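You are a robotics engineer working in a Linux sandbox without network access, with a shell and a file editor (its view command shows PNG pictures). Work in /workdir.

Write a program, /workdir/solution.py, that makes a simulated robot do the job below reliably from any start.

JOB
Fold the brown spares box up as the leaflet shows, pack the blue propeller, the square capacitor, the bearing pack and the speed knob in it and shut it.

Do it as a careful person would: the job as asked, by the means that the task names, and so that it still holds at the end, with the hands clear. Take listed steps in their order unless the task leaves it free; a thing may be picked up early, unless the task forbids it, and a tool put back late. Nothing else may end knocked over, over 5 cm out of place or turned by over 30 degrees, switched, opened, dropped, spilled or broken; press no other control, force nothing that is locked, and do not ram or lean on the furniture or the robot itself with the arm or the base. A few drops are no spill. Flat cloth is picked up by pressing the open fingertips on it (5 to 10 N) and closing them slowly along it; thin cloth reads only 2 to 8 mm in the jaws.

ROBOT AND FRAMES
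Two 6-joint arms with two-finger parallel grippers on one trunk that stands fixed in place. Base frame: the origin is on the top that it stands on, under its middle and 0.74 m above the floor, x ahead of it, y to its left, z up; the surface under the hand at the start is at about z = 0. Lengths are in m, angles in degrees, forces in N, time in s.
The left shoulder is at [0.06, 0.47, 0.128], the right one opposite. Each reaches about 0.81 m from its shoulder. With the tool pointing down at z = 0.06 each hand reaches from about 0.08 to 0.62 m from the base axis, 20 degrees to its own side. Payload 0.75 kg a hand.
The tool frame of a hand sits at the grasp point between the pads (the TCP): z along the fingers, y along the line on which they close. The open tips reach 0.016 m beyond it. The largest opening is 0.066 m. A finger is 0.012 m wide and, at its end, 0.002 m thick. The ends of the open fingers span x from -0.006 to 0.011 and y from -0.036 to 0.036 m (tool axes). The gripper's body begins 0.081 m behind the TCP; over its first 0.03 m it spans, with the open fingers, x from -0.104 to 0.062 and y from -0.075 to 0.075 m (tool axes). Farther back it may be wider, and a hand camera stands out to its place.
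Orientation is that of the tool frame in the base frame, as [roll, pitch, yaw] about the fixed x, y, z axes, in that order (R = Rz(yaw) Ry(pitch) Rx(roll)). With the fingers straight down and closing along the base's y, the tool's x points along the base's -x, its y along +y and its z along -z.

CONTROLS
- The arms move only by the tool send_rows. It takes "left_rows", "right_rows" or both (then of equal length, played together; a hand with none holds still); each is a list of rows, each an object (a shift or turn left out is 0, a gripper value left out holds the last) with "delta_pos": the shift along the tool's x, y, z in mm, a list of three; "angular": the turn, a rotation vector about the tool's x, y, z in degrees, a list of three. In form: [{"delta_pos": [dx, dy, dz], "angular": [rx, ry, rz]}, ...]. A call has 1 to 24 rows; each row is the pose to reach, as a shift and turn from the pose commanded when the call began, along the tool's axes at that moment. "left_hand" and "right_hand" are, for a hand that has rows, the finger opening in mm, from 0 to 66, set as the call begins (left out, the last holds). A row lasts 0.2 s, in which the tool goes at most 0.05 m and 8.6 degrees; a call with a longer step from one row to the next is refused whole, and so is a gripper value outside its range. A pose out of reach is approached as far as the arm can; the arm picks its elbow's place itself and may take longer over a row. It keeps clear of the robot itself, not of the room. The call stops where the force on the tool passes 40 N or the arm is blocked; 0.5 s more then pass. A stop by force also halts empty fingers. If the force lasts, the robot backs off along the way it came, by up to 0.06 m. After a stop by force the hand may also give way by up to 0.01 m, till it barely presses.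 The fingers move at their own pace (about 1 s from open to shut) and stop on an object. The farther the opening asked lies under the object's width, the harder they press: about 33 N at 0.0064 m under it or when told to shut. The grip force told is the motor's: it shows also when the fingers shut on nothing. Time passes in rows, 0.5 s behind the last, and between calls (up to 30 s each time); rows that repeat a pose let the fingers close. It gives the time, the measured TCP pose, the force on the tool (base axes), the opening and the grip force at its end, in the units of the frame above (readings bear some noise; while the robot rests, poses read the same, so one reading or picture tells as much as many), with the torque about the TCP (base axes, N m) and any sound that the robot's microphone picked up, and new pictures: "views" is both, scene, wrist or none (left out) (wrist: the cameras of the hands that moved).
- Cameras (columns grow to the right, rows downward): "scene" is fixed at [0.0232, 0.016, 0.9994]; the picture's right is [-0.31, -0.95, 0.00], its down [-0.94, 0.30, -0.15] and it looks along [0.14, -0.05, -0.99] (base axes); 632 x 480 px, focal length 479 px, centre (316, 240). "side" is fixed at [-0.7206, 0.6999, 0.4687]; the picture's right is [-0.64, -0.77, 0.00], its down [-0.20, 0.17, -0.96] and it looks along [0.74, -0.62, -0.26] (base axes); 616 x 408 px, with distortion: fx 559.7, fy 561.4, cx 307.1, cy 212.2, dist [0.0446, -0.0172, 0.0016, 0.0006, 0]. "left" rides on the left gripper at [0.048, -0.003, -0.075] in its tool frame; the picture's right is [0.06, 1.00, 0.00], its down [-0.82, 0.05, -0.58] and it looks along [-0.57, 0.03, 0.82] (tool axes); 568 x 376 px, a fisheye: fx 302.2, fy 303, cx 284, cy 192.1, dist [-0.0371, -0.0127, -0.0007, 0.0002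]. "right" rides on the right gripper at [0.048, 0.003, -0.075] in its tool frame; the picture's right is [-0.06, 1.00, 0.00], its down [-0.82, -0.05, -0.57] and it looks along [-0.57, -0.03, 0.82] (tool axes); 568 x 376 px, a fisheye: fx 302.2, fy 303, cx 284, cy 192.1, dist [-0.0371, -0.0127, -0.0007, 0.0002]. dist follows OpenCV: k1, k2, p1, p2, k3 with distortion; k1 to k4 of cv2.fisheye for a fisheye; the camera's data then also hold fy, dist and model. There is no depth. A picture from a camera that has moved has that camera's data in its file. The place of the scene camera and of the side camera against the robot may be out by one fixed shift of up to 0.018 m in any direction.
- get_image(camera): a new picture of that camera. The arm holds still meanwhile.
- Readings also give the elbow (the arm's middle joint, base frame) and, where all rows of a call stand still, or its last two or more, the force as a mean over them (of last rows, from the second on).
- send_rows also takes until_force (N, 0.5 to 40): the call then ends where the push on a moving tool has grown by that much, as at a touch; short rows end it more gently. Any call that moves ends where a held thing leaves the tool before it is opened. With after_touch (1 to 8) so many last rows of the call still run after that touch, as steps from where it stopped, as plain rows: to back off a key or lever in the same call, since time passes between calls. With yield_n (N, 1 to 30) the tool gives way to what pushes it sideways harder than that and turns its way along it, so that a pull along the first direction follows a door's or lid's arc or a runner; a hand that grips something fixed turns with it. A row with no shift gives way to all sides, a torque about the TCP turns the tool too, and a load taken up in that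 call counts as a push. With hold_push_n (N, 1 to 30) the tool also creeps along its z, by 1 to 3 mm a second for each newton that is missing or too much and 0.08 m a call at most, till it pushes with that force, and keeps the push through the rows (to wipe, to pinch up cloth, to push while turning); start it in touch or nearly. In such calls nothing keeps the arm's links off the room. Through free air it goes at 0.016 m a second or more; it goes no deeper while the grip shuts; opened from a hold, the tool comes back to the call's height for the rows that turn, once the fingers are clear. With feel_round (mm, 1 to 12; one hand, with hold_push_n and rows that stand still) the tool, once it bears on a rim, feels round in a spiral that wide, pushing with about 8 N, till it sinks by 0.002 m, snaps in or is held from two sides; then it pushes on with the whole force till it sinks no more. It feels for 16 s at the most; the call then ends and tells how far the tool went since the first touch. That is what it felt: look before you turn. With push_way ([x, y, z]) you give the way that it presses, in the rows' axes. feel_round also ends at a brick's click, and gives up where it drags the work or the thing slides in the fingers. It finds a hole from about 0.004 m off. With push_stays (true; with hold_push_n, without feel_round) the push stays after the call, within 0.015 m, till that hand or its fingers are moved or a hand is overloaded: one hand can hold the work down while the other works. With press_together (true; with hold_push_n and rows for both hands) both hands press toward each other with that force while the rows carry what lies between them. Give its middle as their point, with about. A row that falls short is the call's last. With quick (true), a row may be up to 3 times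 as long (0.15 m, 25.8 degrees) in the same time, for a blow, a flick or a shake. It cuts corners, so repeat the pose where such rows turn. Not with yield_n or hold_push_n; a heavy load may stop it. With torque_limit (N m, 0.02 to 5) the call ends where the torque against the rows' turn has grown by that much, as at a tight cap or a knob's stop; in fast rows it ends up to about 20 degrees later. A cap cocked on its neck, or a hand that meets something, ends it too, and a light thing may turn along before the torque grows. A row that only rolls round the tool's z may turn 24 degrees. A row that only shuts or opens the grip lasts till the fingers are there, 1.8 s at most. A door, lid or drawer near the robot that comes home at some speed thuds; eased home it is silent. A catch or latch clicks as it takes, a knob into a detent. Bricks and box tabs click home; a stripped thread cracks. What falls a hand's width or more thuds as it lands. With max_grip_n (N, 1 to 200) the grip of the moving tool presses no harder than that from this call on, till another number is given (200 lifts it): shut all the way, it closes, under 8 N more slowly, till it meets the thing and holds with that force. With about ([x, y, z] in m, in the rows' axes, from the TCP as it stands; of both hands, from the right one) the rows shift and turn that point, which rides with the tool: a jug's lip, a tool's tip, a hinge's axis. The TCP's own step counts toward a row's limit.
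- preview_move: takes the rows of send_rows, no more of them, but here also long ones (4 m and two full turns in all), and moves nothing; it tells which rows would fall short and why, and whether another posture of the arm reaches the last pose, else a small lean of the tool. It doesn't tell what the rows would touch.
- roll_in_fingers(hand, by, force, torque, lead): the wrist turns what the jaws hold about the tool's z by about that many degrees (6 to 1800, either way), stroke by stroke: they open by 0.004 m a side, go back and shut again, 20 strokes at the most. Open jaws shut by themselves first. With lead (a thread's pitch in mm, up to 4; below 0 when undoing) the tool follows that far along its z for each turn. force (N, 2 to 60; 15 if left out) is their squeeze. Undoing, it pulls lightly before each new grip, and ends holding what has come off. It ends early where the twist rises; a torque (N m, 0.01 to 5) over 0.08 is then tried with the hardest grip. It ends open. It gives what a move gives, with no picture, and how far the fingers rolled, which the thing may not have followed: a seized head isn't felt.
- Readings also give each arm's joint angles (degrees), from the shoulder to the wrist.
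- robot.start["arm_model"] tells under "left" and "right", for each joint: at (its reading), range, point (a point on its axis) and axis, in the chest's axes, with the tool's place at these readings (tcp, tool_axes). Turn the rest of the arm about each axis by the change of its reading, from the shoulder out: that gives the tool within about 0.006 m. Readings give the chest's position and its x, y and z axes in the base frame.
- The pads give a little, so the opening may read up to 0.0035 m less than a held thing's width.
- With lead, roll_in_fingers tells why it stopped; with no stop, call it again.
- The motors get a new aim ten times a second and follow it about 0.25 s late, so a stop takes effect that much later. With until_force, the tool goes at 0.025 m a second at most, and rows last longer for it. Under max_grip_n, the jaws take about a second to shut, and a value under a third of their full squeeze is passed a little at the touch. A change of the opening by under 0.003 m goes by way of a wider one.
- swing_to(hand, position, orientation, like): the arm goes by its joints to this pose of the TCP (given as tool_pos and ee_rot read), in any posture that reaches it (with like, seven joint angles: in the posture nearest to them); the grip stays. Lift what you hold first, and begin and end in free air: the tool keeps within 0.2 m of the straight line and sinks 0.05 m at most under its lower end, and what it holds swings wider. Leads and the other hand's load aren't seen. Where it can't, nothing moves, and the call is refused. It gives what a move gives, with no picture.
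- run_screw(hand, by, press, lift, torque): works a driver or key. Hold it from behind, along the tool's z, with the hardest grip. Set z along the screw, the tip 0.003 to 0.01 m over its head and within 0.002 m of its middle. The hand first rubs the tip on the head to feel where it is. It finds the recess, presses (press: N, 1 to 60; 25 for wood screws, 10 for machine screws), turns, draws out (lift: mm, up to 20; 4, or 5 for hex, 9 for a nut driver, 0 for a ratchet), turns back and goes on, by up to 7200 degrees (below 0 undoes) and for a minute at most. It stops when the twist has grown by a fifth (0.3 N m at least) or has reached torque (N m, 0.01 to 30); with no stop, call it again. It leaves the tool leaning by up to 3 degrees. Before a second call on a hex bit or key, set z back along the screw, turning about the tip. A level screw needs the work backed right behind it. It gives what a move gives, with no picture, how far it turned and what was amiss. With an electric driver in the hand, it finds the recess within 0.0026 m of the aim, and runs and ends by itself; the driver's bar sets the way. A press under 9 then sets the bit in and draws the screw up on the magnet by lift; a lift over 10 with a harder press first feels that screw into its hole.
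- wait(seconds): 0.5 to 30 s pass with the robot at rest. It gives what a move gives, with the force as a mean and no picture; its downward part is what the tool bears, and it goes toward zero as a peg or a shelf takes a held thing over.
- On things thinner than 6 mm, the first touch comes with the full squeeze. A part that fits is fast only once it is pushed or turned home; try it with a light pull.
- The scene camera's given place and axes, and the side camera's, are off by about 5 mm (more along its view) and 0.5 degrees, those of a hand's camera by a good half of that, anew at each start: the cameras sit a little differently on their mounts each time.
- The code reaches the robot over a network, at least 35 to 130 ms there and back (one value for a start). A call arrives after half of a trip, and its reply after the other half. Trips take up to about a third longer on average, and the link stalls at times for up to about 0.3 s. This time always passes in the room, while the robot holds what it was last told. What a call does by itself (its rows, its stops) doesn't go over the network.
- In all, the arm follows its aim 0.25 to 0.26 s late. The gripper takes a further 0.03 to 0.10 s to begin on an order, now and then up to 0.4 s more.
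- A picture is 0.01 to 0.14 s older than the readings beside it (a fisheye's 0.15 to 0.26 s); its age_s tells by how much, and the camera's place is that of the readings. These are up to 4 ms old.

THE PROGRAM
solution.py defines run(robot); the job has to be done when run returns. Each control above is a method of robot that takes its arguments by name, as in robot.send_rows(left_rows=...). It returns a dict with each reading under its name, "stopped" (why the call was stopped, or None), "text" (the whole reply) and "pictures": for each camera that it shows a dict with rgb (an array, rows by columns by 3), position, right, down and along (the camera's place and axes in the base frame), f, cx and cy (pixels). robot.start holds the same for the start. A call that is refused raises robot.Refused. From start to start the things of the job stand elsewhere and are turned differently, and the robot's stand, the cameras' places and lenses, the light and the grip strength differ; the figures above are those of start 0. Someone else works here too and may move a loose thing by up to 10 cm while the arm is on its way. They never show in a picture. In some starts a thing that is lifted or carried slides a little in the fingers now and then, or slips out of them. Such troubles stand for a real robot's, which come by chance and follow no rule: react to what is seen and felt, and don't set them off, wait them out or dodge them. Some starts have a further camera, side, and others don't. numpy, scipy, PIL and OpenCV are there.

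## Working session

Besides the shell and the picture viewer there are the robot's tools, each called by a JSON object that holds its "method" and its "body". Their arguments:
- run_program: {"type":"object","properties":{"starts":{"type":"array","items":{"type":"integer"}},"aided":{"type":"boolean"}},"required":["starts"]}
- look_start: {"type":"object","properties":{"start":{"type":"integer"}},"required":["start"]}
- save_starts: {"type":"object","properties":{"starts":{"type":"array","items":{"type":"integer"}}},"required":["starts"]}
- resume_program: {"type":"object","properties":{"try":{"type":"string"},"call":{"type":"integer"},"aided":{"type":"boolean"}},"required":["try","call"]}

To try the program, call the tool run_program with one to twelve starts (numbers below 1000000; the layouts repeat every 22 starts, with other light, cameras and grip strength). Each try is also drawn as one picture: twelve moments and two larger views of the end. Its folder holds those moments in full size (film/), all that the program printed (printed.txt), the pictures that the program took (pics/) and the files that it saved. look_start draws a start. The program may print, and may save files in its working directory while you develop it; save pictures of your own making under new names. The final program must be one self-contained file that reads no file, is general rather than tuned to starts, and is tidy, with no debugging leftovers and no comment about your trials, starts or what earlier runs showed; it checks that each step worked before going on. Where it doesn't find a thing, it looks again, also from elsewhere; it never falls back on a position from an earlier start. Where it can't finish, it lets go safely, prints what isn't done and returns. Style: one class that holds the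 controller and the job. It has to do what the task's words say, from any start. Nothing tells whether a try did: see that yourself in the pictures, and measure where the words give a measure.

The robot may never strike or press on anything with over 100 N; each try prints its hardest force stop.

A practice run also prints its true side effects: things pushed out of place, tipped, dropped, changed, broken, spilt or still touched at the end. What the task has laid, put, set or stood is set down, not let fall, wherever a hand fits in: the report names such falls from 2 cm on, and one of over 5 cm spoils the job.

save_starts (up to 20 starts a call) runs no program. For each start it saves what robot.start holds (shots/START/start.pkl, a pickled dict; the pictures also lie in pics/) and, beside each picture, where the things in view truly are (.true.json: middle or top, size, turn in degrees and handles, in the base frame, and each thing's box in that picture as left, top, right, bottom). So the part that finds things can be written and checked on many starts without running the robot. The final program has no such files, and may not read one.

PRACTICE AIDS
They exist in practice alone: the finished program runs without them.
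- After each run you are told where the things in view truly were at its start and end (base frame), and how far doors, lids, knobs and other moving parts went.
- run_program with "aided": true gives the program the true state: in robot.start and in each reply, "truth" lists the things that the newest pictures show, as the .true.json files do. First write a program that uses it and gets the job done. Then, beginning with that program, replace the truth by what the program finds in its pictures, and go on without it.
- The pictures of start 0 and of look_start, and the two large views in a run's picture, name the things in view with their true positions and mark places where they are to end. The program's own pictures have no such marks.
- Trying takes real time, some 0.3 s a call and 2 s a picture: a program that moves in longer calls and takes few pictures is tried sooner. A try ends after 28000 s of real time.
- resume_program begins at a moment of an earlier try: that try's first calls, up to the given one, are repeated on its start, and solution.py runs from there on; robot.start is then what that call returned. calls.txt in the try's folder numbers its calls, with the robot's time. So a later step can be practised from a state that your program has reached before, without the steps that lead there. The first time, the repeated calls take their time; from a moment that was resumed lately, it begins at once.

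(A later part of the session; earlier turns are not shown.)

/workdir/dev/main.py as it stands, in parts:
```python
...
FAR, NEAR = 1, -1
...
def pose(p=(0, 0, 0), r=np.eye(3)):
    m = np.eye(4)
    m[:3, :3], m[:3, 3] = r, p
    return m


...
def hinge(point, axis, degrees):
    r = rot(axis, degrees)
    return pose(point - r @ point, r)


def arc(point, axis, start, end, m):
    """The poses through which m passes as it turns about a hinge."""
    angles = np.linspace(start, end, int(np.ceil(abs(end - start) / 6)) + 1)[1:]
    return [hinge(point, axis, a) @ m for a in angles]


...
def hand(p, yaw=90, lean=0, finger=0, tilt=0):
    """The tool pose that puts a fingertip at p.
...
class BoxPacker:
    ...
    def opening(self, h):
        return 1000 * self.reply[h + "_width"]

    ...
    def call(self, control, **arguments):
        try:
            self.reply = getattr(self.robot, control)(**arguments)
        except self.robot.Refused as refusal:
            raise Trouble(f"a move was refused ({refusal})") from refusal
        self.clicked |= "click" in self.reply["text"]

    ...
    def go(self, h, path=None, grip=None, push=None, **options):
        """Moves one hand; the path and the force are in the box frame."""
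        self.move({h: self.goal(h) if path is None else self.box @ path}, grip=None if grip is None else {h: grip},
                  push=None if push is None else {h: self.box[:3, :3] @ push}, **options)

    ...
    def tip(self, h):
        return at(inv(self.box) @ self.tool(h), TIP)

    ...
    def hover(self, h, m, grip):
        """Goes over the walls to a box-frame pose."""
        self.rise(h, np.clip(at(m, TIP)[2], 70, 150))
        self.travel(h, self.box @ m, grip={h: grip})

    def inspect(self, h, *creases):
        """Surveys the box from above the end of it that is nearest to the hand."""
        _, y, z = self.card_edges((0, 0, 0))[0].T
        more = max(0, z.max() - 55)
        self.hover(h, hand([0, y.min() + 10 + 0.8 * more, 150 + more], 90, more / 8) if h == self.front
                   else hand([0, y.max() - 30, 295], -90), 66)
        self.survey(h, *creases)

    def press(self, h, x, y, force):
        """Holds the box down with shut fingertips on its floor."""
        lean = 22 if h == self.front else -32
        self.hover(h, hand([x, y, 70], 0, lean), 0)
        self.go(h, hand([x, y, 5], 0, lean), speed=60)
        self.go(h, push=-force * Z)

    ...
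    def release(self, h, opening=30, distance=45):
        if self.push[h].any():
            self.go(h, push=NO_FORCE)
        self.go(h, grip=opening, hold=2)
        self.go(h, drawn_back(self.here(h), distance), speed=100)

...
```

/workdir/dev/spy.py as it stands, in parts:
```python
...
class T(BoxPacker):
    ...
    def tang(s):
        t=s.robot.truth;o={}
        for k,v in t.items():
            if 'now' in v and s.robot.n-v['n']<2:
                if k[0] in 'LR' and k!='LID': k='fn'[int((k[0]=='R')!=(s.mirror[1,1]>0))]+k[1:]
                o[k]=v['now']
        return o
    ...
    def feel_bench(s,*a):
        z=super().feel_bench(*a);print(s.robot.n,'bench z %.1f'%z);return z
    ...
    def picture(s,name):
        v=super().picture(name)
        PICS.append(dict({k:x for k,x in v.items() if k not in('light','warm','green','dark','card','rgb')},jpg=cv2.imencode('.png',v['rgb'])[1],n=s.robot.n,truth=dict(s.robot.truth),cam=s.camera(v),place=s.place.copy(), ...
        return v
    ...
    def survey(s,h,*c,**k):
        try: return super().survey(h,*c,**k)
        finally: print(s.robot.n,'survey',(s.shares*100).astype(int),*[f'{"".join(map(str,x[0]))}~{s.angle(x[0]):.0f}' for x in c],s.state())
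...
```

View /workdir/view/a.png

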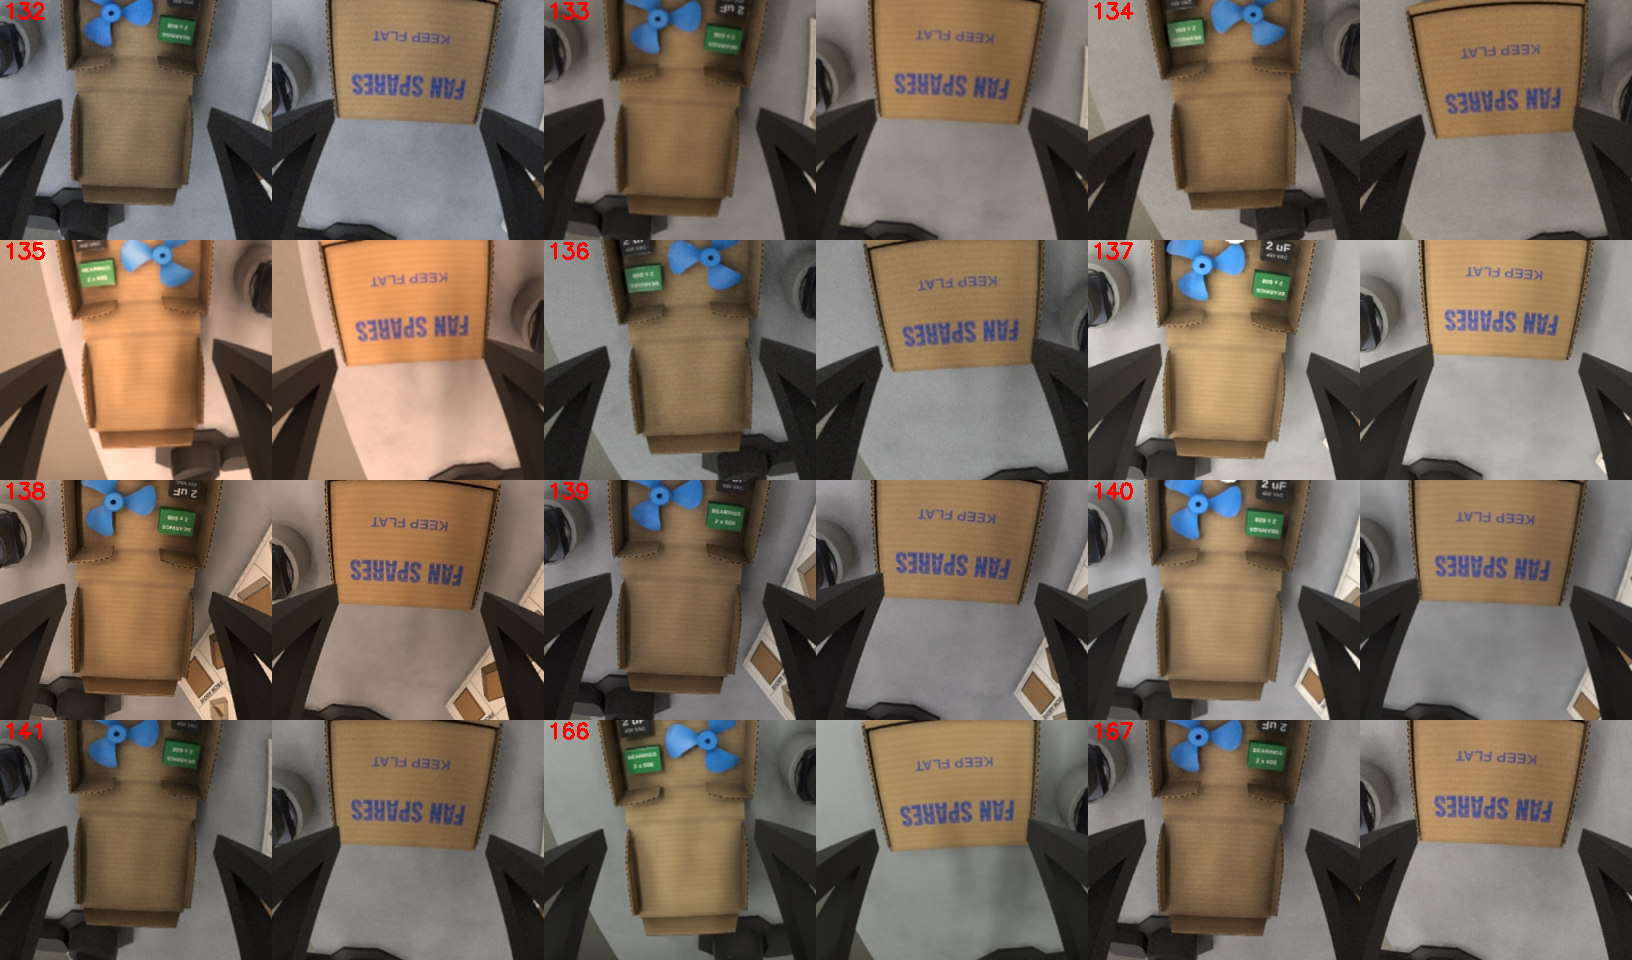

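```bash
cd /workdir; cat tools/stops; tools/stops 103_start134 | cut -c1-200 | head -60; tools/m "0,3"
```

```text
#!/usr/bin/env python3
# tools/stops RUN : shows the calls before each let_go pair (retry) in an unaided run
import sys,re,glob
L=[l.split() for l in open(glob.glob(f'/workdir/runs/{sys.argv[1]}')[0]+'/calls.txt')];T=[float(l[1]) for l in L];D=[b-a for a,b in zip([0]+T,T)]
s=''.join({'send_rows':'a' if 1.25<d<1.85 else 'r','swing_to':'s','get_image':'g','wait':'w','preview_move':'p'}[l[3]] for l,d in zip(L,D))
for m in re.finditer('aa[ar]?saa[ar]?s',s):
    i=m.start();print(i,f't={T[i]}:',' '.join(f'{D[k]:.1f}{L[k][3][:2]}' for k in range(i-16,i)))
88 t=113.8: 1.1pr 2.4se 1.0sw 0.1ge 1.2pr 2.8se 0.9sw 0.1ge 0.5pr 0.2pr 1.6se 0.8sw 0.2ge 1.3se 1.6se 2.1se
281 t=385.8: 1.8se 1.3se 2.0se 0.8sw 1.0se 1.2se 0.2ge 0.1ge 1.2se 1.6se 2.3se 1.2se 2.2se 1.3se 4.6wa 0.9se
313 t=427.4: 1.8se 1.3se 1.8se 0.8sw 1.1se 1.2se 0.1ge 0.2ge 1.1se 1.7se 2.0se 1.3se 2.2se 1.5se 4.6wa 1.2se
345 t=469.1: 1.8se 1.2se 1.9se 0.8sw 1.0se 1.3se 0.1ge 0.1ge 1.2se 1.7se 2.2se 1.2se 2.3se 1.2se 4.6wa 1.5se
379 t=516.9: 1.8se 0.8sw 1.1se 1.2se 0.1ge 0.2ge 1.2se 1.7se 2.2se 1.2se 2.3se 1.2se 4.7wa 1.2se 4.6wa 1.6se
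457 t=637.2: 1.8se 1.2se 1.9se 0.8sw 1.0se 1.3se 0.1ge 0.1ge 1.2se 1.7se 2.2se 1.2se 2.3se 1.2se 4.6wa 0.9se
491 t=684.1: 1.9se 0.8sw 1.1se 1.2se 0.1ge 0.2ge 1.2se 1.6se 2.0se 1.3se 2.2se 1.3se 4.6wa 1.2se 4.6wa 0.9se
1127 t=1755.3: 1.2se 3.9se 0.8sw 1.2se 0.2ge 0.1ge 4.0se 0.9sw 1.2se 0.2ge 0.1ge 1.4se 3.7se 0.8sw 3.7se 0.8sw
```

{"method": "run_program", "body": {"starts": [134,133], "aided": true}}

```text
start 134: the program ran to its end; ended at 697 s after 512 calls; force stops 0; side effects: spares box is still touched; picture: runs/104_start134/film.png
truly, at the start (base frame, m): brown spares box middle [0.233, -0.007, 0.002], turned -15.0 degrees; blue propeller middle [0.119, -0.202, 0.011], turned 91.0 degrees; brown spares box inside top [0.233, -0.006, 0.003], turned -15.0 degrees; square capacitor middle [0.235, -0.353, 0.009], turned -11.0 degrees; bearing pack middle [0.166, -0.294, 0.009], turned 126.0 degrees; speed knob middle [0.279, -0.294, 0.009], turned 113.0 degrees; brown spares box lid flap middle [0.307, 0.278, 0.002], turned to 0.0 degrees (shut 90.0, open 0.0); brown spares box inner wall middle [0.193, -0.16, 0.002], turned to -0.0 degrees (shut 90.0, open 0.0); brown spares box right front ear middle [0.313, -0.137, 0.002], turned to -0.0 degrees (shut 90.0, open 0.0); brown spares box wall top middle [0.2, -0.134, 0.002], turned to -0.0 degrees (shut 90.0, open 0.0); brown spares box front wall middle [0.206, -0.107, 0.002], turned to -0.0 degrees (shut 90.0, open 0.0); brown spares box lid middle [0.283, 0.188, 0.002], turned to -0.0 degrees (shut 90.0, open 0.0); brown spares box right lid wing middle [0.381, 0.165, 0.002], turned to 0.0 degrees (shut 90.0, open 0.0); brown spares box right side middle [0.34, -0.035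, 0.002], turned to 0.0 degrees (shut 90.0, open 0.0); brown spares box left lid wing middle [0.187, 0.216, 0.002], turned to 0.0 degrees (shut 90.0, open 0.0); brown spares box left front ear middle [0.099, -0.081, 0.002], turned to -0.0 degrees (shut 90.0, open 0.0)
truly, at the end (base frame, m): brown spares box middle [0.19, -0.02, 0.001], turned 6.0 degrees; blue propeller middle [0.37, -0.283, 0.01], turned 90.0 degrees; brown spares box inside top [0.19, -0.018, 0.003], turned 6.0 degrees; square capacitor middle [0.235, -0.353, 0.009], turned -11.0 degrees; bearing pack middle [0.166, -0.294, 0.009], turned 126.0 degrees; speed knob middle [0.279, -0.294, 0.009], turned 113.0 degrees; brown spares box back wall middle [0.179, 0.083, 0.002], turned to 0.2 degrees (shut 90.0, open 0.0); brown spares box left back ear middle [0.09, 0.072, 0.025], turned to -0.6 degrees (shut 90.0, open 0.0); brown spares box left side middle [0.101, -0.03, 0.025], turned to 83.4 degrees (shut 90.0, open 0.0); brown spares box right back ear middle [0.269, 0.092, 0.025], turned to -0.6 degrees (shut 90.0, open 0.0); brown spares box right side middle [0.28, -0.01, 0.025], turned to 81.2 degrees (shut 90.0, open 0.0); brown spares box lid middle [0.168, 0.18, 0.002], turned to -0.2 degrees (shut 90.0, open 0.0); brown spares box inner wall middle [0.208, -0.176, 0.002], turned to 0.3 degrees (shut 90.0, open 0.0); brown spares box front wall middle [0.202, -0.122, 0.002], turned to 0.0 degrees (shut 90.0, open 0.0); brown spares box left lid wing middle [0.068, 0.172, 0.002], turned to 0.2 degrees (shut 90.0, open 0.0); brown spares box wall top middle [0.205, -0.15, 0.002], turned to -0.2 degrees (shut 90.0, open 0.0)
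truly, parts that move: brown spares box lid flap turns from 90 (shut) to 0 (open) degrees: 0 at the start, 0 to 0 on the way, -0 at the end; brown spares box inner wall turns from 90 (shut) to 0 (open) degrees: -0 at the start, -0 to 0.4 on the way, 0.3 at the end; brown spares box right front ear turns from 90 (shut) to 0 (open) degrees: -0 at the start, -7.6 to 3.8 on the way, -0.6 at the end; brown spares box wall top turns from 90 (shut) to 0 (open) degrees: -0 at the start, -0.3 to -0 on the way, -0.2 at the end; brown spares box front wall turns from 90 (shut) to 0 (open) degrees: -0 at the start, -0.1 to 0.5 on the way, 0 at the end; brown spares box lid turns from 90 (shut) to 0 (open) degrees: -0 at the start, -0.3 to 0.1 on the way, -0.2 at the end; brown spares box right lid wing turns from 90 (shut) to 0 (open) degrees: 0 at the start, 0 to 0.1 on the way, 0.1 at the end; brown spares box right side turns from 90 (shut) to 0 (open) degrees: 0 at the start, 0 to 138.2 on the way, 81.2 at the end

start 133: the program ran to its end; ended at 709 s after 523 calls; force stops 0; side effects: spares box is still touched; picture: runs/104_start133/film.png
truly, at the start (base frame, m): brown spares box middle [0.144, -0.188, 0.002], turned 152.0 degrees; blue propeller middle [0.243, 0.142, 0.01], turned -120.0 degrees; brown spares box inside top [0.143, -0.189, 0.003], turned 152.0 degrees; square capacitor middle [0.121, 0.18, 0.009], turned 133.0 degrees; bearing pack middle [0.348, 0.28, 0.009], turned -13.0 degrees; speed knob middle [0.238, 0.242, 0.009], turned 93.0 degrees; leaflet middle [0.502, -0.131, 0.133], turned -76.0 degrees; brown spares box left front ear middle [0.291, -0.146, 0.002], turned to -0.0 degrees (shut 90.0, open 0.0);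 brown spares box inner wall middle [0.218, -0.048, 0.002], turned to 0.0 degrees (shut 90.0, open 0.0); brown spares box wall top middle [0.205, -0.072, 0.002], turned to -0.0 degrees (shut 90.0, open 0.0); brown spares box front wall middle [0.192, -0.096, 0.002], turned to -0.0 degrees (shut 90.0, open 0.0); brown spares box left side middle [0.242, -0.239, 0.002], turned to 0.0 degrees (shut 90.0, open 0.0); marker pen middle [0.53, 0.35, 0.009], turned -78.0 degrees; brown spares box right front ear middle [0.095, -0.043, 0.002], turned to -0.0 degrees (shut 90.0, open 0.0); desk calendar middle [0.61, 0.21, 0.065], turned -98.0 degrees; brown spares box left back ear middle [0.194, -0.33, 0.002], turned to 0.0 degrees (shut 90.0, open 0.0)
truly, at the end (base frame, m): brown spares box middle [0.188, 0.023, 0.001], turned 174.0 degrees; blue propeller middle [0.246, 0.323, 0.01], turned -119.0 degrees; brown spares box inside top [0.188, 0.021, 0.003], turned 174.0 degrees; square capacitor middle [0.063, 0.267, 0.009], turned 132.0 degrees; bearing pack middle [0.348, 0.28, 0.009], turned -13.0 degrees; speed knob middle [0.176, 0.293, 0.009], turned 93.0 degrees; brown spares box back wall middle [0.177, -0.08, 0.002], turned to 0.2 degrees (shut 90.0, open 0.0); brown spares box right back ear middle [0.088, -0.07, 0.025], turned to -0.7 degrees (shut 90.0, open 0.0); brown spares box right side middle [0.099, 0.032, 0.025], turned to 83.0 degrees (shut 90.0, open 0.0); brown spares box left back ear middle [0.267, -0.089, 0.025], turned to -0.6 degrees (shut 90.0, open 0.0); brown spares box left side middle [0.278, 0.013, 0.025], turned to 81.4 degrees (shut 90.0, open 0.0); brown spares box lid middle [0.167, -0.177, 0.002], turned to -0.2 degrees (shut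 90.0, open 0.0); brown spares box inner wall middle [0.205, 0.18, 0.002], turned to 0.2 degrees (shut 90.0, open 0.0); brown spares box front wall middle [0.199, 0.126, 0.002], turned to -0.0 degrees (shut 90.0, open 0.0); brown spares box right lid wing middle [0.067, -0.17, 0.002], turned to 0.3 degrees (shut 90.0, open 0.0); brown spares box wall top middle [0.202, 0.153, 0.002], turned to -0.1 degrees (shut 90.0, open 0.0)
truly, parts that move: brown spares box left front ear turns from 90 (shut) to 0 (open) degrees: -0 at the start, -7.8 to 3.2 on the way, -0.8 at the end; brown spares box inner wall turns from 90 (shut) to 0 (open) degrees: 0 at the start, 0 to 0.2 on the way, 0.2 at the end; brown spares box wall top turns from 90 (shut) to 0 (open) degrees: -0 at the start, -0.2 to -0 on the way, -0.1 at the end; brown spares box front wall turns from 90 (shut) to 0 (open) degrees: -0 at the start, -0.1 to 0.4 on the way, -0 at the end; brown spares box left side turns from 90 (shut) to 0 (open) degrees: 0 at the start, 0 to 138.3 on the way, 81.4 at the end; brown spares box right front ear turns from 90 (shut) to 0 (open) degrees: -0 at the start, -12.1 to 2 on the way, -0.7 at the end; brown spares box left back ear turns from 90 (shut) to 0 (open) degrees: 0 at the start, -7.7 to 0.3 on the way, -0.6 at the end; brown spares box right side turns from 90 (shut) to 0 (open) degrees: 0 at the start, 0 to 140.3 on the way, 83 at the end
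```

```bash
cd /workdir && cp dev/main.py solution.py; for r in runs/104*; do echo "# $r"; sed -n '/== 2/,$p' $r/out.txt | grep -v "^Trying" | cut -c1-150; done
```

```text
# runs/104_start133
== 2 slide it between the arms @298 t=396 real=284
303 survey [97 97] side1~-1 err [-3.8 -3.6 -0.1] 
313 survey [94 97] err [-3.9 -3.2 -0.1] 
315 bench z 0.7
322 paused tip [ 108.  -132.6    7. ] d [-0.6  0.4 -0.7] w 36.2 F6 err [-3.7 -3.5  0. ] fS=16
   TEXT 323 ['stopped in row 3 (left hand): the held thing left the tool; the commanded pose is now the '] fold_sides:1045/fold_side:1017/pinch_side:1
327 anchor left [1.4 1.9 2.9] 0.8s fold_sides:1045/let_go:454
337 survey [97 97] side1~1 err [-3.6 -3.8 -0.1] fS=2
347 survey [93 97] err [-3.6 -3.2 -0.1] 
349 bench z 0.7
356 paused tip [ 107.7 -132.8    8.5] d [-0.9  1.7  0.7] w 36.2 F6 err [-3.6 -3.1 -0.1] fS=18
360 paused tip [ 106.5 -133.7   11.8] d [-0.9  0.8  0.7] w 35.5 F5 err [-3.6 -3.1 -0.1] fFE=3 fS=24
364 paused tip [ 105.3 -134.3   13.9] d [-0.3  0.2 -0.4] w 35.1 F4 err [-3.6 -3.  -0.1] fS=31
   TEXT 365 ['stopped in row 3 (left hand): the held thing left the tool; the commanded pose is now the '] fold_sides:1045/fold_side:1017/pinch_side:1
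369 anchor left [-3.1  2.   0.9] 0.8s fold_sides:1045/let_go:454
379 survey [97 97] side1~10 err [-3.5 -3.5 -0.1] fS=10
389 survey [93 97] err [-3.9 -3.4 -0.2] fFE=-0
391 bench z 0.9
398 paused tip [ 108.2 -130.3    7.8] d [-0.4  1.2 -0.2] w 37.4 F7 err [-3.6 -3.4  0. ] fS=27
402 paused tip [ 107.1 -130.5   11.4] d [-0.2  1.   0. ] w 37.4 F7 err [-3.5 -3.4 -0. ] fS=36
406 paused tip [ 105.  -130.7   14.8] d [-0.5  0.8  0.4] w 37.4 F7 err [-3.4 -3.3 -0. ] fS=45
410 paused tip [ 102.9 -130.8   17.4] d [-0.3  0.7  0.1] w 37.4 F4 err [-3.3 -3.4  0. ] fS=54
422 paused tip [ 35.3 -44.5  26.5] d [3.5 0.5 2.5] w 53.2 F8 err [-2.9 -3.3  0.1] fFE=-8 fS=138 fBE=-8
429 survey [95 97] side1~82 err [-3.7 -3.6 -0.1] fS=82 fBE=-1
434 survey [95 97] side-1~-0 err [-3.8 -3.6 -0. ] 
445 survey [93 97] err [-3.2 -3.6 -0. ] 
447 bench z 0.4
454 paused tip [-108.3 -132.6    8. ] d [0.5 0.4 0.5] w 35.7 F3 err [-3.2 -3.7  0. ] nS=15
458 paused tip [-107.8 -132.4   10.7] d [-0.3  0.6 -0.2] w 35.5 F4 err [-3.1 -3.7  0.1] nS=23
   TEXT 459 ['stopped in row 3 (left hand): the held thing left the tool; the commanded pose is now the '] fold_sides:1045/fold_side:1017/pinch_side:1
463 anchor left [2.3 1.8 3.6] 0.8s fold_sides:1045/let_go:454
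467 anchor right [3.1 0.8 2.8] 0.8s fold_sides:1045/let_go:454
473 survey [97 97] side-1~6 err [-3.7 -3.6 -0.1] fFE=-1 nS=7
483 survey [93 97] err [-3.4 -3.8 -0.1] 
485 bench z 0.2
492 paused tip [-108.6 -133.3    6.8] d [ 0.2  1.2 -0.5] w 34.9 F4 err [-3.3 -3.7  0.1] nS=24
496 paused tip [-107.6 -133.    10.2] d [ 0.   1.5 -0.4] w 34.9 F4 err [-3.3 -3.6  0.2] nS=33
500 paused tip [-106.3 -133.1   13.6] d [-0.4  1.4 -0.2] w 34.9 F3 err [-3.3 -3.6  0.2] nS=42
504 paused tip [-103.7 -132.8   17. ] d [0.1 1.7 0.3] w 34.9 F2 err [-3.3 -3.7  0.2] nS=50
516 paused tip [-35.1 -42.2  25.6] d [-3.3  2.8  1.6] w 53.2 F9 err [-3.7 -3.9 -0. ] nFE=-12 nS=140 nBE=-12
523 survey [96 97] side-1~84 err [-3.6 -3.4 -0.1] nS=83 nBE=-1
== 3 fold the sides up @523 t=709 real=530
# runs/104_start134
== 2 slide it between the arms @227 t=313 real=222
229 anchor right [-0.4  2.4  1.9] 0.9s d_sides:1045/fold_side:1014/inspect:943/hover:937/travel:446
232 survey [97 97] side1~0 err [ 2.4 -2.1 -1. ] 
242 survey [93 97] err [ 2.7 -2.2 -0.9] 
244 bench z -0.2
251 paused tip [ 108.  -133.2    6.9] d [-0.9 -0.2 -0.1] w 35.6 F6 err [ 2.3 -2.2 -1.1] fS=15
   TEXT 252 ['stopped in row 3 (right hand): the held thing left the tool; the commanded pose is now the'] fold_sides:1045/fold_side:1017/pinch_side:1
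260 anchor right [-0.1  0.2  3.8] 0.9s fold_sides:1045/let_go:454
266 survey [97 96] side1~1 err [ 2.1 -2.3 -1. ] fS=2
276 survey [93 97] err [ 2.8 -2.2 -0.9] 
278 bench z 0.3
285 paused tip [ 107.7 -134.4    8. ] d [-1.1  0.1  0.7] w 35.0 F7 err [ 2.5 -2.1 -1.2] fS=17
   TEXT 286 ['stopped in row 3 (right hand): the held thing left the tool; the commanded pose is now the'] fold_sides:1045/fold_side:1017/pinch_side:1
290 anchor left [ 1.7 -1.   2.4] 0.8s fold_sides:1045/let_go:454
300 survey [97 97] side1~2 err [ 2.4 -2.4 -1. ] fS=3
310 survey [93 97] err [ 3.  -2.4 -0.9] 
312 bench z 0.0
319 paused tip [ 107.9 -130.7    7. ] d [-0.9  0.8 -0.1] w 37.2 F7 err [ 2.9 -2.2 -1. ] fS=18
323 paused tip [ 106.9 -132.1   10.1] d [-0.7 -0.6 -0.5] w 36.4 F6 err [ 2.9 -2.2 -0.9] fS=23
   TEXT 324 ['stopped in row 3 (right hand): the held thing left the tool; the commanded pose is now the'] fold_sides:1045/fold_side:1017/pinch_side:1
328 anchor left [ 1.  -0.3  3.1] 0.8s fold_sides:1045/let_go:454
332 anchor right [-0.3  0.6  5. ] 1.0s fold_sides:1045/let_go:454
338 survey [97 97] side1~6 err [ 2.5 -2.3 -1. ] fS=7
348 survey [93 97] err [ 2.9 -2.3 -0.9] 
350 bench z -0.2
357 paused tip [ 108.3 -130.9    7.7] d [-0.6  2.1  0.8] w 36.7 F9 err [ 2.5 -2.4 -1.2] fS=24
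361 paused tip [ 107.2 -131.3   10.9] d [-0.6  1.7  0.6] w 36.4 F7 err [ 2.6 -2.5 -1.2] fS=33
365 paused tip [ 105.2 -131.4   14.7] d [-0.9  1.6  1.2] w 36.4 F7 err [ 2.7 -2.6 -1.2] fS=41
369 paused tip [ 103.5 -131.8   16.5] d [-0.5  1.2 -0. ] w 36.4 F3 err [ 2.8 -2.5 -1.2] fS=49
381 paused tip [ 34.3 -44.7  27.3] d [2.4 0.3 3.3] w 53.2 F8 err [ 3.3 -2.6 -1.1] fFE=-8 fS=138 fBE=-8
388 survey [97 98] side1~83 err [ 2.5 -2.3 -1. ] fS=82 fBE=-1
393 survey [96 97] side-1~-0 err [ 2.4 -2.3 -1. ] 
404 survey [94 98] err [ 2.6 -2.  -0.9] 
406 bench z 0.0
413 paused tip [-109.9 -131.9    7.2] d [-1.1  1.1  0. ] w 35.8 F4 err [ 3.1 -1.8 -0.6] nS=15
   TEXT 414 ['stopped in row 3 (right hand): the held thing left the tool; the commanded pose is now the'] fold_sides:1045/fold_side:1017/pinch_side:1
418 anchor left [ 1.  -0.2  3. ] 0.9s fold_sides:1045/let_go:454
422 anchor right [0.9 1.6 2.9] 0.9s fold_sides:1045/let_go:454
428 survey [97 97] side-1~-0 err [ 2.4 -2.4 -1. ] fFE=-1 nS=0
438 survey [94 97] err [ 2.4 -2.2 -1. ] 
440 bench z 0.2
447 paused tip [-109.2 -134.1    7. ] d [-0.4  0.4 -0.3] w 34.7 F5 err [ 2.9 -1.9 -0.6] nS=16
   TEXT 448 ['stopped in row 3 (right hand): the held thing left the tool; the commanded pose is now the'] fold_sides:1045/fold_side:1017/pinch_side:1
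452 anchor left [ 0.9 -1.7  5.4] 0.9s fold_sides:1045/let_go:454
462 survey [97 97] side-1~4 err [ 2.6 -2.2 -1. ] nS=3
472 survey [94 97] err [ 2.4 -2.2 -1. ] 
474 bench z 0.2
481 paused tip [-109.4 -130.7    7.8] d [-0.6  0.8  0.6] w 36.7 F5 err [ 3.  -1.9 -0.6] nS=19
485 paused tip [-108.1 -131.4   11.6] d [-0.5  0.1  0.9] w 36.1 F5 err [ 3.  -1.9 -0.6] nFE=3 nS=25
489 paused tip [-107.2 -131.4   14.3] d [-1.3  0.1  0.5] w 36.1 F5 err [ 2.9 -1.8 -0.5] nS=33
493 paused tip [-104.5 -131.5   17.1] d [-0.7 -0.   0.4] w 36.1 F5 err [ 3.1 -2.  -0.5] nS=42
505 paused tip [-35.8 -43.1  25. ] d [-3.9  1.9  1. ] w 53.5 F10 err [ 2.6 -2.2 -0.6] nFE=-13 nBE=-13 nS=141
512 survey [96 97] side-1~84 err [ 2.5 -2.3 -1. ] nBE=-1 nS=83
== 3 fold the sides up @512 t=696 real=516
```

```bash
cd /workdir && cat >> dev/spy.py <<'E'
def pinch2(y,tilt,yaw=5,side=0,down=3,lift=.3):
    def f(s):
        h=s.front
        for d in (FAR,NEAR):
            BoxPacker.inspect(s,h);s.press(s.back,15*d,55,20)
            ear=lambda x,y,z:hand([d*x,y,z],90+yaw*d)
            s.hover(h,ear(114,-144,70),44);s.go(h,ear(114,-144,30));BoxPacker.survey(s,h)
            z=BoxPacker.feel_bench(s,h,ear(114,-144,0))
            s.go(h,[ear(114,-144,z+1.8),ear(109,-142,z+1.8),ear(109,-137,z+1.5),ear(109.5,y,z+1)],speed=15,push=-d*X)
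            m=hinge([d*127,0,z],d*Y,tilt)@ear(109.5,y,z)
            s.go(h,m,push=-down*Z);s.go(h,grip=0,hold=6);k='fS' if d>0 else 'nS'
            out=f"RES d{d} y{y} tilt{tilt} tip{s.tip(h)-[0,0,z]} w{s.opening(h):.1f} G{s.reply[h+'_gripper_force']}"
            cr,m=([d*86.5,0,1.5],-d*Y),pose(lift*Z)@m
            try:
                for a,b in itertools.pairwise((0,17,26,35,44)):
                    s.go(h,arc(*cr,a,b,m),push=-side*d*X,carrying='ear');s.call('wait',seconds=4);s.picture(h);out+=f" -> w{s.opening(h):.1f} {s.tang().get(k)}"
                s.go(h,arc(*cr,44,27,m))
            except Trouble as t: out+=' SLIP'
            s.release(h,42,40);s.picture(h);print(out,'rest',s.tang().get(k))
    return f
E
tools/m "3,2,load='104_start134',extra=pinch2(-131,0)"
```

```text
(no output)
```

{"method": "resume_program", "body": {"try": "104_start134", "call": 227, "aided": true}}

```text
start 134: the program ran to its end; ended at 386 s after 56 calls; force stops 0; side effects: spares box is still touched; picture: runs/105_start134/film.png
truly, at the start (base frame, m): brown spares box middle [0.233, -0.007, 0.002], turned -15.0 degrees; blue propeller middle [0.119, -0.202, 0.011], turned 91.0 degrees; brown spares box inside top [0.233, -0.006, 0.003], turned -15.0 degrees; square capacitor middle [0.235, -0.353, 0.009], turned -11.0 degrees; bearing pack middle [0.166, -0.294, 0.009], turned 126.0 degrees; speed knob middle [0.279, -0.294, 0.009], turned 113.0 degrees; brown spares box lid flap middle [0.307, 0.278, 0.002], turned to 0.0 degrees (shut 90.0, open 0.0); brown spares box inner wall middle [0.193, -0.16, 0.002], turned to -0.0 degrees (shut 90.0, open 0.0); brown spares box right front ear middle [0.313, -0.137, 0.002], turned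 to -0.0 degrees (shut 90.0, open 0.0); brown spares box wall top middle [0.2, -0.134, 0.002], turned to -0.0 degrees (shut 90.0, open 0.0); brown spares box front wall middle [0.206, -0.107, 0.002], turned to -0.0 degrees (shut 90.0, open 0.0); brown spares box lid middle [0.283, 0.188, 0.002], turned to -0.0 degrees (shut 90.0, open 0.0); brown spares box right lid wing middle [0.381, 0.165, 0.002], turned to 0.0 degrees (shut 90.0, open 0.0); brown spares box right side middle [0.34, -0.035, 0.002], turned to 0.0 degrees (shut 90.0, open 0.0); brown spares box left lid wing middle [0.187, 0.216, 0.002], turned to 0.0 degrees (shut 90.0, open 0.0); brown spares box left front ear middle [0.099, -0.081, 0.002], turned to -0.0 degrees (shut 90.0, open 0.0)
truly, at the end (base frame, m): brown spares box middle [0.187, -0.039, 0.002], turned 2.0 degrees; blue propeller middle [0.37, -0.283, 0.01], turned 90.0 degrees; brown spares box inside top [0.187, -0.037, 0.003], turned 2.0 degrees; square capacitor middle [0.235, -0.353, 0.009], turned -11.0 degrees; bearing pack middle [0.166, -0.294, 0.009], turned 126.0 degrees; speed knob middle [0.279, -0.294, 0.009], turned 113.0 degrees; brown spares box back wall middle [0.182, 0.064, 0.002], turned to 0.0 degrees (shut 90.0, open 0.0); brown spares box left front ear middle [0.081, -0.148, 0.002], turned to 1.0 degrees (shut 90.0, open 0.0); brown spares box wall top middle [0.192, -0.17, 0.002], turned to 0.2 degrees (shut 90.0, open 0.0); brown spares box left back ear middle [0.072, 0.059, 0.002], turned to 0.3 degrees (shut 90.0, open 0.0); brown spares box front wall middle [0.191, -0.142, 0.002], turned to 0.1 degrees (shut 90.0, open 0.0); brown spares box inner wall middle [0.193, -0.196, 0.002], turned to 0.3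 degrees (shut 90.0, open 0.0); brown spares box left side middle [0.076, -0.044, 0.002], turned to 0.1 degrees (shut 90.0, open 0.0); brown spares box right back ear middle [0.293, 0.068, 0.002], turned to 0.3 degrees (shut 90.0, open 0.0); brown spares box right side middle [0.297, -0.034, 0.002], turned to 1.9 degrees (shut 90.0, open 0.0); brown spares box lid middle [0.178, 0.162, 0.002], turned to -0.0 degrees (shut 90.0, open 0.0)
truly, parts that move: brown spares box lid flap turns from 90 (shut) to 0 (open) degrees: 0 at the start, 0 to 0 on the way, -0 at the end; brown spares box inner wall turns from 90 (shut) to 0 (open) degrees: -0 at the start, -0 to 0.4 on the way, 0.3 at the end; brown spares box right front ear turns from 90 (shut) to 0 (open) degrees: -0 at the start, -0 to 0.9 on the way, 0.9 at the end; brown spares box wall top turns from 90 (shut) to 0 (open) degrees: -0 at the start, -0.3 to 0.2 on the way, 0.2 at the end; brown spares box front wall turns from 90 (shut) to 0 (open) degrees: -0 at the start, -0.1 to 0.5 on the way, 0.1 at the end; brown spares box lid turns from 90 (shut) to 0 (open) degrees: -0 at the start, -0.3 to 0.1 on the way, -0 at the end; brown spares box right lid wing turns from 90 (shut) to 0 (open) degrees: 0 at the start, 0 to 0.1 on the way, 0.1 at the end; brown spares box right side turns from 90 (shut) to 0 (open) degrees: 0 at the start, 0 to 15.6 on the way, 1.9 at the end
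```

```bash
cd /workdir && tools/m "3,2,load='104_start134',extra=pinch2(-131,2.5)"
```

```text
(no output)
```

{"method": "resume_program", "body": {"try": "104_start134", "call": 227, "aided": true}}

```text
start 134: the program ran to its end; ended at 386 s after 56 calls; force stops 0; side effects: spares box is still touched; picture: runs/106_start134/film.png
truly, at the start (base frame, m): brown spares box middle [0.233, -0.007, 0.002], turned -15.0 degrees; blue propeller middle [0.119, -0.202, 0.011], turned 91.0 degrees; brown spares box inside top [0.233, -0.006, 0.003], turned -15.0 degrees; square capacitor middle [0.235, -0.353, 0.009], turned -11.0 degrees; bearing pack middle [0.166, -0.294, 0.009], turned 126.0 degrees; speed knob middle [0.279, -0.294, 0.009], turned 113.0 degrees; brown spares box lid flap middle [0.307, 0.278, 0.002], turned to 0.0 degrees (shut 90.0, open 0.0); brown spares box inner wall middle [0.193, -0.16, 0.002], turned to -0.0 degrees (shut 90.0, open 0.0); brown spares box right front ear middle [0.313, -0.137, 0.002], turned to -0.0 degrees (shut 90.0, open 0.0); brown spares box wall top middle [0.2, -0.134, 0.002], turned to -0.0 degrees (shut 90.0, open 0.0); brown spares box front wall middle [0.206, -0.107, 0.002], turned to -0.0 degrees (shut 90.0, open 0.0); brown spares box lid middle [0.283, 0.188, 0.002], turned to -0.0 degrees (shut 90.0, open 0.0); brown spares box right lid wing middle [0.381, 0.165, 0.002], turned to 0.0 degrees (shut 90.0, open 0.0); brown spares box right side middle [0.34, -0.035, 0.002], turned to 0.0 degrees (shut 90.0, open 0.0); brown spares box left lid wing middle [0.187, 0.216, 0.002], turned to 0.0 degrees (shut 90.0, open 0.0); brown spares box left front ear middle [0.099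, -0.081, 0.002], turned to -0.0 degrees (shut 90.0, open 0.0)
truly, at the end (base frame, m): brown spares box middle [0.189, -0.04, 0.002], turned 4.0 degrees; blue propeller middle [0.37, -0.283, 0.01], turned 90.0 degrees; brown spares box inside top [0.189, -0.038, 0.003], turned 4.0 degrees; square capacitor middle [0.235, -0.353, 0.009], turned -11.0 degrees; bearing pack middle [0.166, -0.294, 0.009], turned 126.0 degrees; speed knob middle [0.279, -0.294, 0.009], turned 113.0 degrees; brown spares box back wall middle [0.182, 0.063, 0.002], turned to 0.0 degrees (shut 90.0, open 0.0); brown spares box left front ear middle [0.086, -0.152, 0.002], turned to 1.1 degrees (shut 90.0, open 0.0); brown spares box wall top middle [0.199, -0.17, 0.002], turned to 0.0 degrees (shut 90.0, open 0.0); brown spares box left back ear middle [0.072, 0.055, 0.002], turned to 0.2 degrees (shut 90.0, open 0.0); brown spares box inner wall middle [0.2, -0.197, 0.002], turned to 0.3 degrees (shut 90.0, open 0.0); brown spares box front wall middle [0.197, -0.143, 0.002], turned to -0.0 degrees (shut 90.0, open 0.0); brown spares box left side middle [0.079, -0.047, 0.002], turned to 0.1 degrees (shut 90.0, open 0.0); brown spares box right back ear middle [0.292, 0.071, 0.002], turned to 0.3 degrees (shut 90.0, open 0.0); brown spares box right side middle [0.3, -0.032, 0.002], turned to 0.2 degrees (shut 90.0, open 0.0); brown spares box lid middle [0.175, 0.161, 0.002], turned to -0.0 degrees (shut 90.0, open 0.0)
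truly, parts that move: brown spares box lid flap turns from 90 (shut) to 0 (open) degrees: 0 at the start, 0 to 0 on the way, -0 at the end; brown spares box inner wall turns from 90 (shut) to 0 (open) degrees: -0 at the start, -0 to 0.4 on the way, 0.3 at the end; brown spares box right front ear turns from 90 (shut) to 0 (open) degrees: -0 at the start, -0 to 1.7 on the way, 1 at the end; brown spares box wall top turns from 90 (shut) to 0 (open) degrees: -0 at the start, -0.3 to -0 on the way, 0 at the end; brown spares box front wall turns from 90 (shut) to 0 (open) degrees: -0 at the start, -0 to 0.3 on the way, -0 at the end; brown spares box lid turns from 90 (shut) to 0 (open) degrees: -0 at the start, -0.2 to -0 on the way, -0 at the end; brown spares box right lid wing turns from 90 (shut) to 0 (open) degrees: 0 at the start, 0 to 0.1 on the way, 0.1 at the end; brown spares box right side turns from 90 (shut) to 0 (open) degrees: 0 at the start, 0 to 13.8 on the way, 0.2 at the end
```

```bash
cd /workdir && cp dev/main.py solution.py; grep -hE "RES|FAIL" runs/10[5-9]*/out.txt
```

```text
RES d1 y-131 tilt0 tip[ 108.6 -130.7    0.3] w37.2 G20.0 -> w36.7 15.6 SLIP rest 1.9
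RES d-1 y-131 tilt0 tip[-110.3 -129.6    0.1] w38.1 G19.5 -> w0.0 0.1 SLIP rest 0.1
RES d1 y-131 tilt2.5 tip[ 108.8 -130.7    1.2] w37.0 G19.6 -> w36.1 13.8 SLIP rest 0.1
RES d-1 y-131 tilt2.5 tip[-110.8 -131.1    1. ] w36.7 G19.9 -> w34.7 14.2 SLIP rest 0.1
```

```bash
cd /workdir && sed -i 's/def pinch2(y,tilt,yaw=5,side=0,down=3,lift=.3):/def pinch2(y,tilt,yaw=5,side=0,down=3,lift=.3,st=(0,17,26,35,44),T=4):/; s/itertools.pairwise((0,17,26,35,44))/itertools.pairwise(st)/; s/s.call(.wait.,seconds=4);s.picture(h);out+=f" -> w/s.call("wait",seconds=T);s.picture(h);out+=f" -> w/' dev/spy.py && tools/m "3,2,load='104_start134',extra=pinch2(-132,0,st=(0,17,19,21,23,25,27,29,31,33,35,38,41,44),T=3)"
```

```text
(no output)
```

{"method": "resume_program", "body": {"try": "104_start134", "call": 227, "aided": true}}

```text
start 134: the program ran to its end; ended at 410 s after 71 calls; force stops 0; side effects: spares box is still touched; picture: runs/107_start134/film.png
truly, at the start (base frame, m): brown spares box middle [0.233, -0.007, 0.002], turned -15.0 degrees; blue propeller middle [0.119, -0.202, 0.011], turned 91.0 degrees; brown spares box inside top [0.233, -0.006, 0.003], turned -15.0 degrees; square capacitor middle [0.235, -0.353, 0.009], turned -11.0 degrees; bearing pack middle [0.166, -0.294, 0.009], turned 126.0 degrees; speed knob middle [0.279, -0.294, 0.009], turned 113.0 degrees; brown spares box lid flap middle [0.307, 0.278, 0.002], turned to 0.0 degrees (shut 90.0, open 0.0); brown spares box inner wall middle [0.193, -0.16, 0.002], turned to -0.0 degrees (shut 90.0, open 0.0); brown spares box right front ear middle [0.313, -0.137, 0.002], turned to -0.0 degrees (shut 90.0, open 0.0); brown spares box wall top middle [0.2,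 -0.134, 0.002], turned to -0.0 degrees (shut 90.0, open 0.0); brown spares box front wall middle [0.206, -0.107, 0.002], turned to -0.0 degrees (shut 90.0, open 0.0); brown spares box lid middle [0.283, 0.188, 0.002], turned to -0.0 degrees (shut 90.0, open 0.0); brown spares box right lid wing middle [0.381, 0.165, 0.002], turned to 0.0 degrees (shut 90.0, open 0.0); brown spares box right side middle [0.34, -0.035, 0.002], turned to 0.0 degrees (shut 90.0, open 0.0); brown spares box left lid wing middle [0.187, 0.216, 0.002], turned to 0.0 degrees (shut 90.0, open 0.0); brown spares box left front ear middle [0.099, -0.081, 0.002], turned to -0.0 degrees (shut 90.0, open 0.0)
truly, at the end (base frame, m): brown spares box middle [0.184, -0.04, 0.002], turned 0.0 degrees; blue propeller middle [0.37, -0.283, 0.01], turned 90.0 degrees; brown spares box inside top [0.184, -0.038, 0.003], turned 0.0 degrees; square capacitor middle [0.235, -0.353, 0.009], turned -11.0 degrees; bearing pack middle [0.166, -0.294, 0.009], turned 126.0 degrees; speed knob middle [0.279, -0.294, 0.009], turned 113.0 degrees; brown spares box back wall middle [0.184, 0.064, 0.002], turned to 0.1 degrees (shut 90.0, open 0.0); brown spares box left front ear middle [0.073, -0.144, 0.005], turned to -0.1 degrees (shut 90.0, open 0.0); brown spares box wall top middle [0.184, -0.17, 0.002], turned to -0.2 degrees (shut 90.0, open 0.0); brown spares box inner wall middle [0.184, -0.197, 0.002], turned to 0.3 degrees (shut 90.0, open 0.0); brown spares box front wall middle [0.184, -0.143, 0.002], turned to -0.0 degrees (shut 90.0, open 0.0); brown spares box left back ear middle [0.074, 0.063, 0.005], turned to 0.2 degrees (shut 90.0, open 0.0); brown spares box left side middle [0.073, -0.039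, 0.005], turned to 8.9 degrees (shut 90.0, open 0.0); brown spares box right back ear middle [0.295, 0.063, 0.002], turned to 0.1 degrees (shut 90.0, open 0.0); brown spares box right side middle [0.295, -0.04, 0.002], turned to 1.2 degrees (shut 90.0, open 0.0); brown spares box lid middle [0.184, 0.162, 0.002], turned to -0.1 degrees (shut 90.0, open 0.0)
truly, parts that move: brown spares box lid flap turns from 90 (shut) to 0 (open) degrees: 0 at the start, 0 to 0 on the way, -0 at the end; brown spares box inner wall turns from 90 (shut) to 0 (open) degrees: -0 at the start, -0 to 0.4 on the way, 0.3 at the end; brown spares box right front ear turns from 90 (shut) to 0 (open) degrees: -0 at the start, -0 to 1.2 on the way, 1.1 at the end; brown spares box wall top turns from 90 (shut) to 0 (open) degrees: -0 at the start, -0.3 to -0 on the way, -0.2 at the end; brown spares box front wall turns from 90 (shut) to 0 (open) degrees: -0 at the start, -0 to 0.4 on the way, -0 at the end; brown spares box lid turns from 90 (shut) to 0 (open) degrees: -0 at the start, -0.2 to -0 on the way, -0.1 at the end; brown spares box right lid wing turns from 90 (shut) to 0 (open) degrees: 0 at the start, 0 to 0.1 on the way, 0.1 at the end; brown spares box right side turns from 90 (shut) to 0 (open) degrees: 0 at the start, 0 to 15.1 on the way, 1.2 at the end
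```

```bash
cd /workdir && cp dev/main.py solution.py; grep -hE "RES|FAIL" runs/107*/out.txt
```

```text
RES d1 y-132 tilt0 tip[ 108.6 -131.3   -0.3] w37.0 G19.9 -> w36.1 15.1 SLIP rest 1.0
RES d-1 y-132 tilt0 tip[-110.  -132.    -0.3] w36.7 G19.8 -> w35.8 15.9 -> w35.8 17.9 -> w35.8 19.6 -> w35.8 21.4 -> w35.8 23.3 -> w35.8 25.1 SLIP rest 8.9
```

```bash
cd /workdir && tools/m "3,2,load='104_start134',extra=pinch2(-132.5,0,yaw=-3)"
```

```text
(no output)
```

{"method": "resume_program", "body": {"try": "104_start134", "call": 227, "aided": true}}

```text
start 134: the program ran to its end; ended at 387 s after 56 calls; force stops 0; side effects: spares box is still touched; picture: runs/108_start134/film.png
truly, at the start (base frame, m): brown spares box middle [0.233, -0.007, 0.002], turned -15.0 degrees; blue propeller middle [0.119, -0.202, 0.011], turned 91.0 degrees; brown spares box inside top [0.233, -0.006, 0.003], turned -15.0 degrees; square capacitor middle [0.235, -0.353, 0.009], turned -11.0 degrees; bearing pack middle [0.166, -0.294, 0.009], turned 126.0 degrees; speed knob middle [0.279, -0.294, 0.009], turned 113.0 degrees; brown spares box lid flap middle [0.307, 0.278, 0.002], turned to 0.0 degrees (shut 90.0, open 0.0); brown spares box inner wall middle [0.193, -0.16, 0.002], turned to -0.0 degrees (shut 90.0, open 0.0); brown spares box right front ear middle [0.313, -0.137, 0.002], turned to -0.0 degrees (shut 90.0, open 0.0); brown spares box wall top middle [0.2, -0.134, 0.002], turned to -0.0 degrees (shut 90.0, open 0.0); brown spares box front wall middle [0.206, -0.107, 0.002], turned to -0.0 degrees (shut 90.0, open 0.0); brown spares box lid middle [0.283, 0.188, 0.002], turned to -0.0 degrees (shut 90.0, open 0.0); brown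 spares box right lid wing middle [0.381, 0.165, 0.002], turned to 0.0 degrees (shut 90.0, open 0.0); brown spares box right side middle [0.34, -0.035, 0.002], turned to 0.0 degrees (shut 90.0, open 0.0); brown spares box left lid wing middle [0.187, 0.216, 0.002], turned to 0.0 degrees (shut 90.0, open 0.0); brown spares box left front ear middle [0.099, -0.081, 0.002], turned to -0.0 degrees (shut 90.0, open 0.0)
truly, at the end (base frame, m): brown spares box middle [0.188, -0.041, 0.002], turned 3.0 degrees; blue propeller middle [0.37, -0.283, 0.01], turned 90.0 degrees; brown spares box inside top [0.187, -0.039, 0.003], turned 3.0 degrees; square capacitor middle [0.235, -0.353, 0.009], turned -11.0 degrees; bearing pack middle [0.166, -0.294, 0.009], turned 126.0 degrees; speed knob middle [0.279, -0.294, 0.009], turned 113.0 degrees; brown spares box back wall middle [0.182, 0.062, 0.002], turned to 0.1 degrees (shut 90.0, open 0.0); brown spares box left front ear middle [0.083, -0.152, 0.002], turned to 0.4 degrees (shut 90.0, open 0.0); brown spares box wall top middle [0.195, -0.172, 0.002], turned to -0.3 degrees (shut 90.0, open 0.0); brown spares box inner wall middle [0.196, -0.199, 0.002], turned to 0.3 degrees (shut 90.0, open 0.0); brown spares box front wall middle [0.193, -0.144, 0.002], turned to -0.0 degrees (shut 90.0, open 0.0); brown spares box left back ear middle [0.072, 0.056, 0.002], turned to 0.3 degrees (shut 90.0, open 0.0); brown spares box left side middle [0.077, -0.047, 0.002], turned to 0.1 degrees (shut 90.0, open 0.0); brown spares box right back ear middle [0.292, 0.067, 0.002], turned to 0.3 degrees (shut 90.0, open 0.0); brown spares box right side middle [0.298, -0.035, 0.002], turned to 0.2 degrees (shut 90.0, open 0.0);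 brown spares box lid middle [0.177, 0.16, 0.002], turned to -0.1 degrees (shut 90.0, open 0.0)
truly, parts that move: brown spares box lid flap turns from 90 (shut) to 0 (open) degrees: 0 at the start, 0 to 0 on the way, -0 at the end; brown spares box inner wall turns from 90 (shut) to 0 (open) degrees: -0 at the start, -0 to 0.4 on the way, 0.3 at the end; brown spares box right front ear turns from 90 (shut) to 0 (open) degrees: -0 at the start, -0 to 1.6 on the way, 0.4 at the end; brown spares box wall top turns from 90 (shut) to 0 (open) degrees: -0 at the start, -0.3 to -0 on the way, -0.3 at the end; brown spares box front wall turns from 90 (shut) to 0 (open) degrees: -0 at the start, -0 to 0.4 on the way, -0 at the end; brown spares box lid turns from 90 (shut) to 0 (open) degrees: -0 at the start, -0.2 to -0 on the way, -0.1 at the end; brown spares box right lid wing turns from 90 (shut) to 0 (open) degrees: 0 at the start, 0 to 0.1 on the way, 0.1 at the end; brown spares box right side turns from 90 (shut) to 0 (open) degrees: 0 at the start, 0 to 14.4 on the way, 0.2 at the end
```

```bash
cd /workdir && cp dev/main.py solution.py; grep -hE "RES|FAIL" runs/108*/out.txt
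```

```text
RES d1 y-132.5 tilt0 tip[ 108.4 -132.2    0.3] w34.4 G20.0 -> w33.9 14.4 SLIP rest 0.1
RES d-1 y-132.5 tilt0 tip[-110.3 -132.4    0.1] w34.2 G20.4 -> w33.6 14.4 SLIP rest 0.1
```

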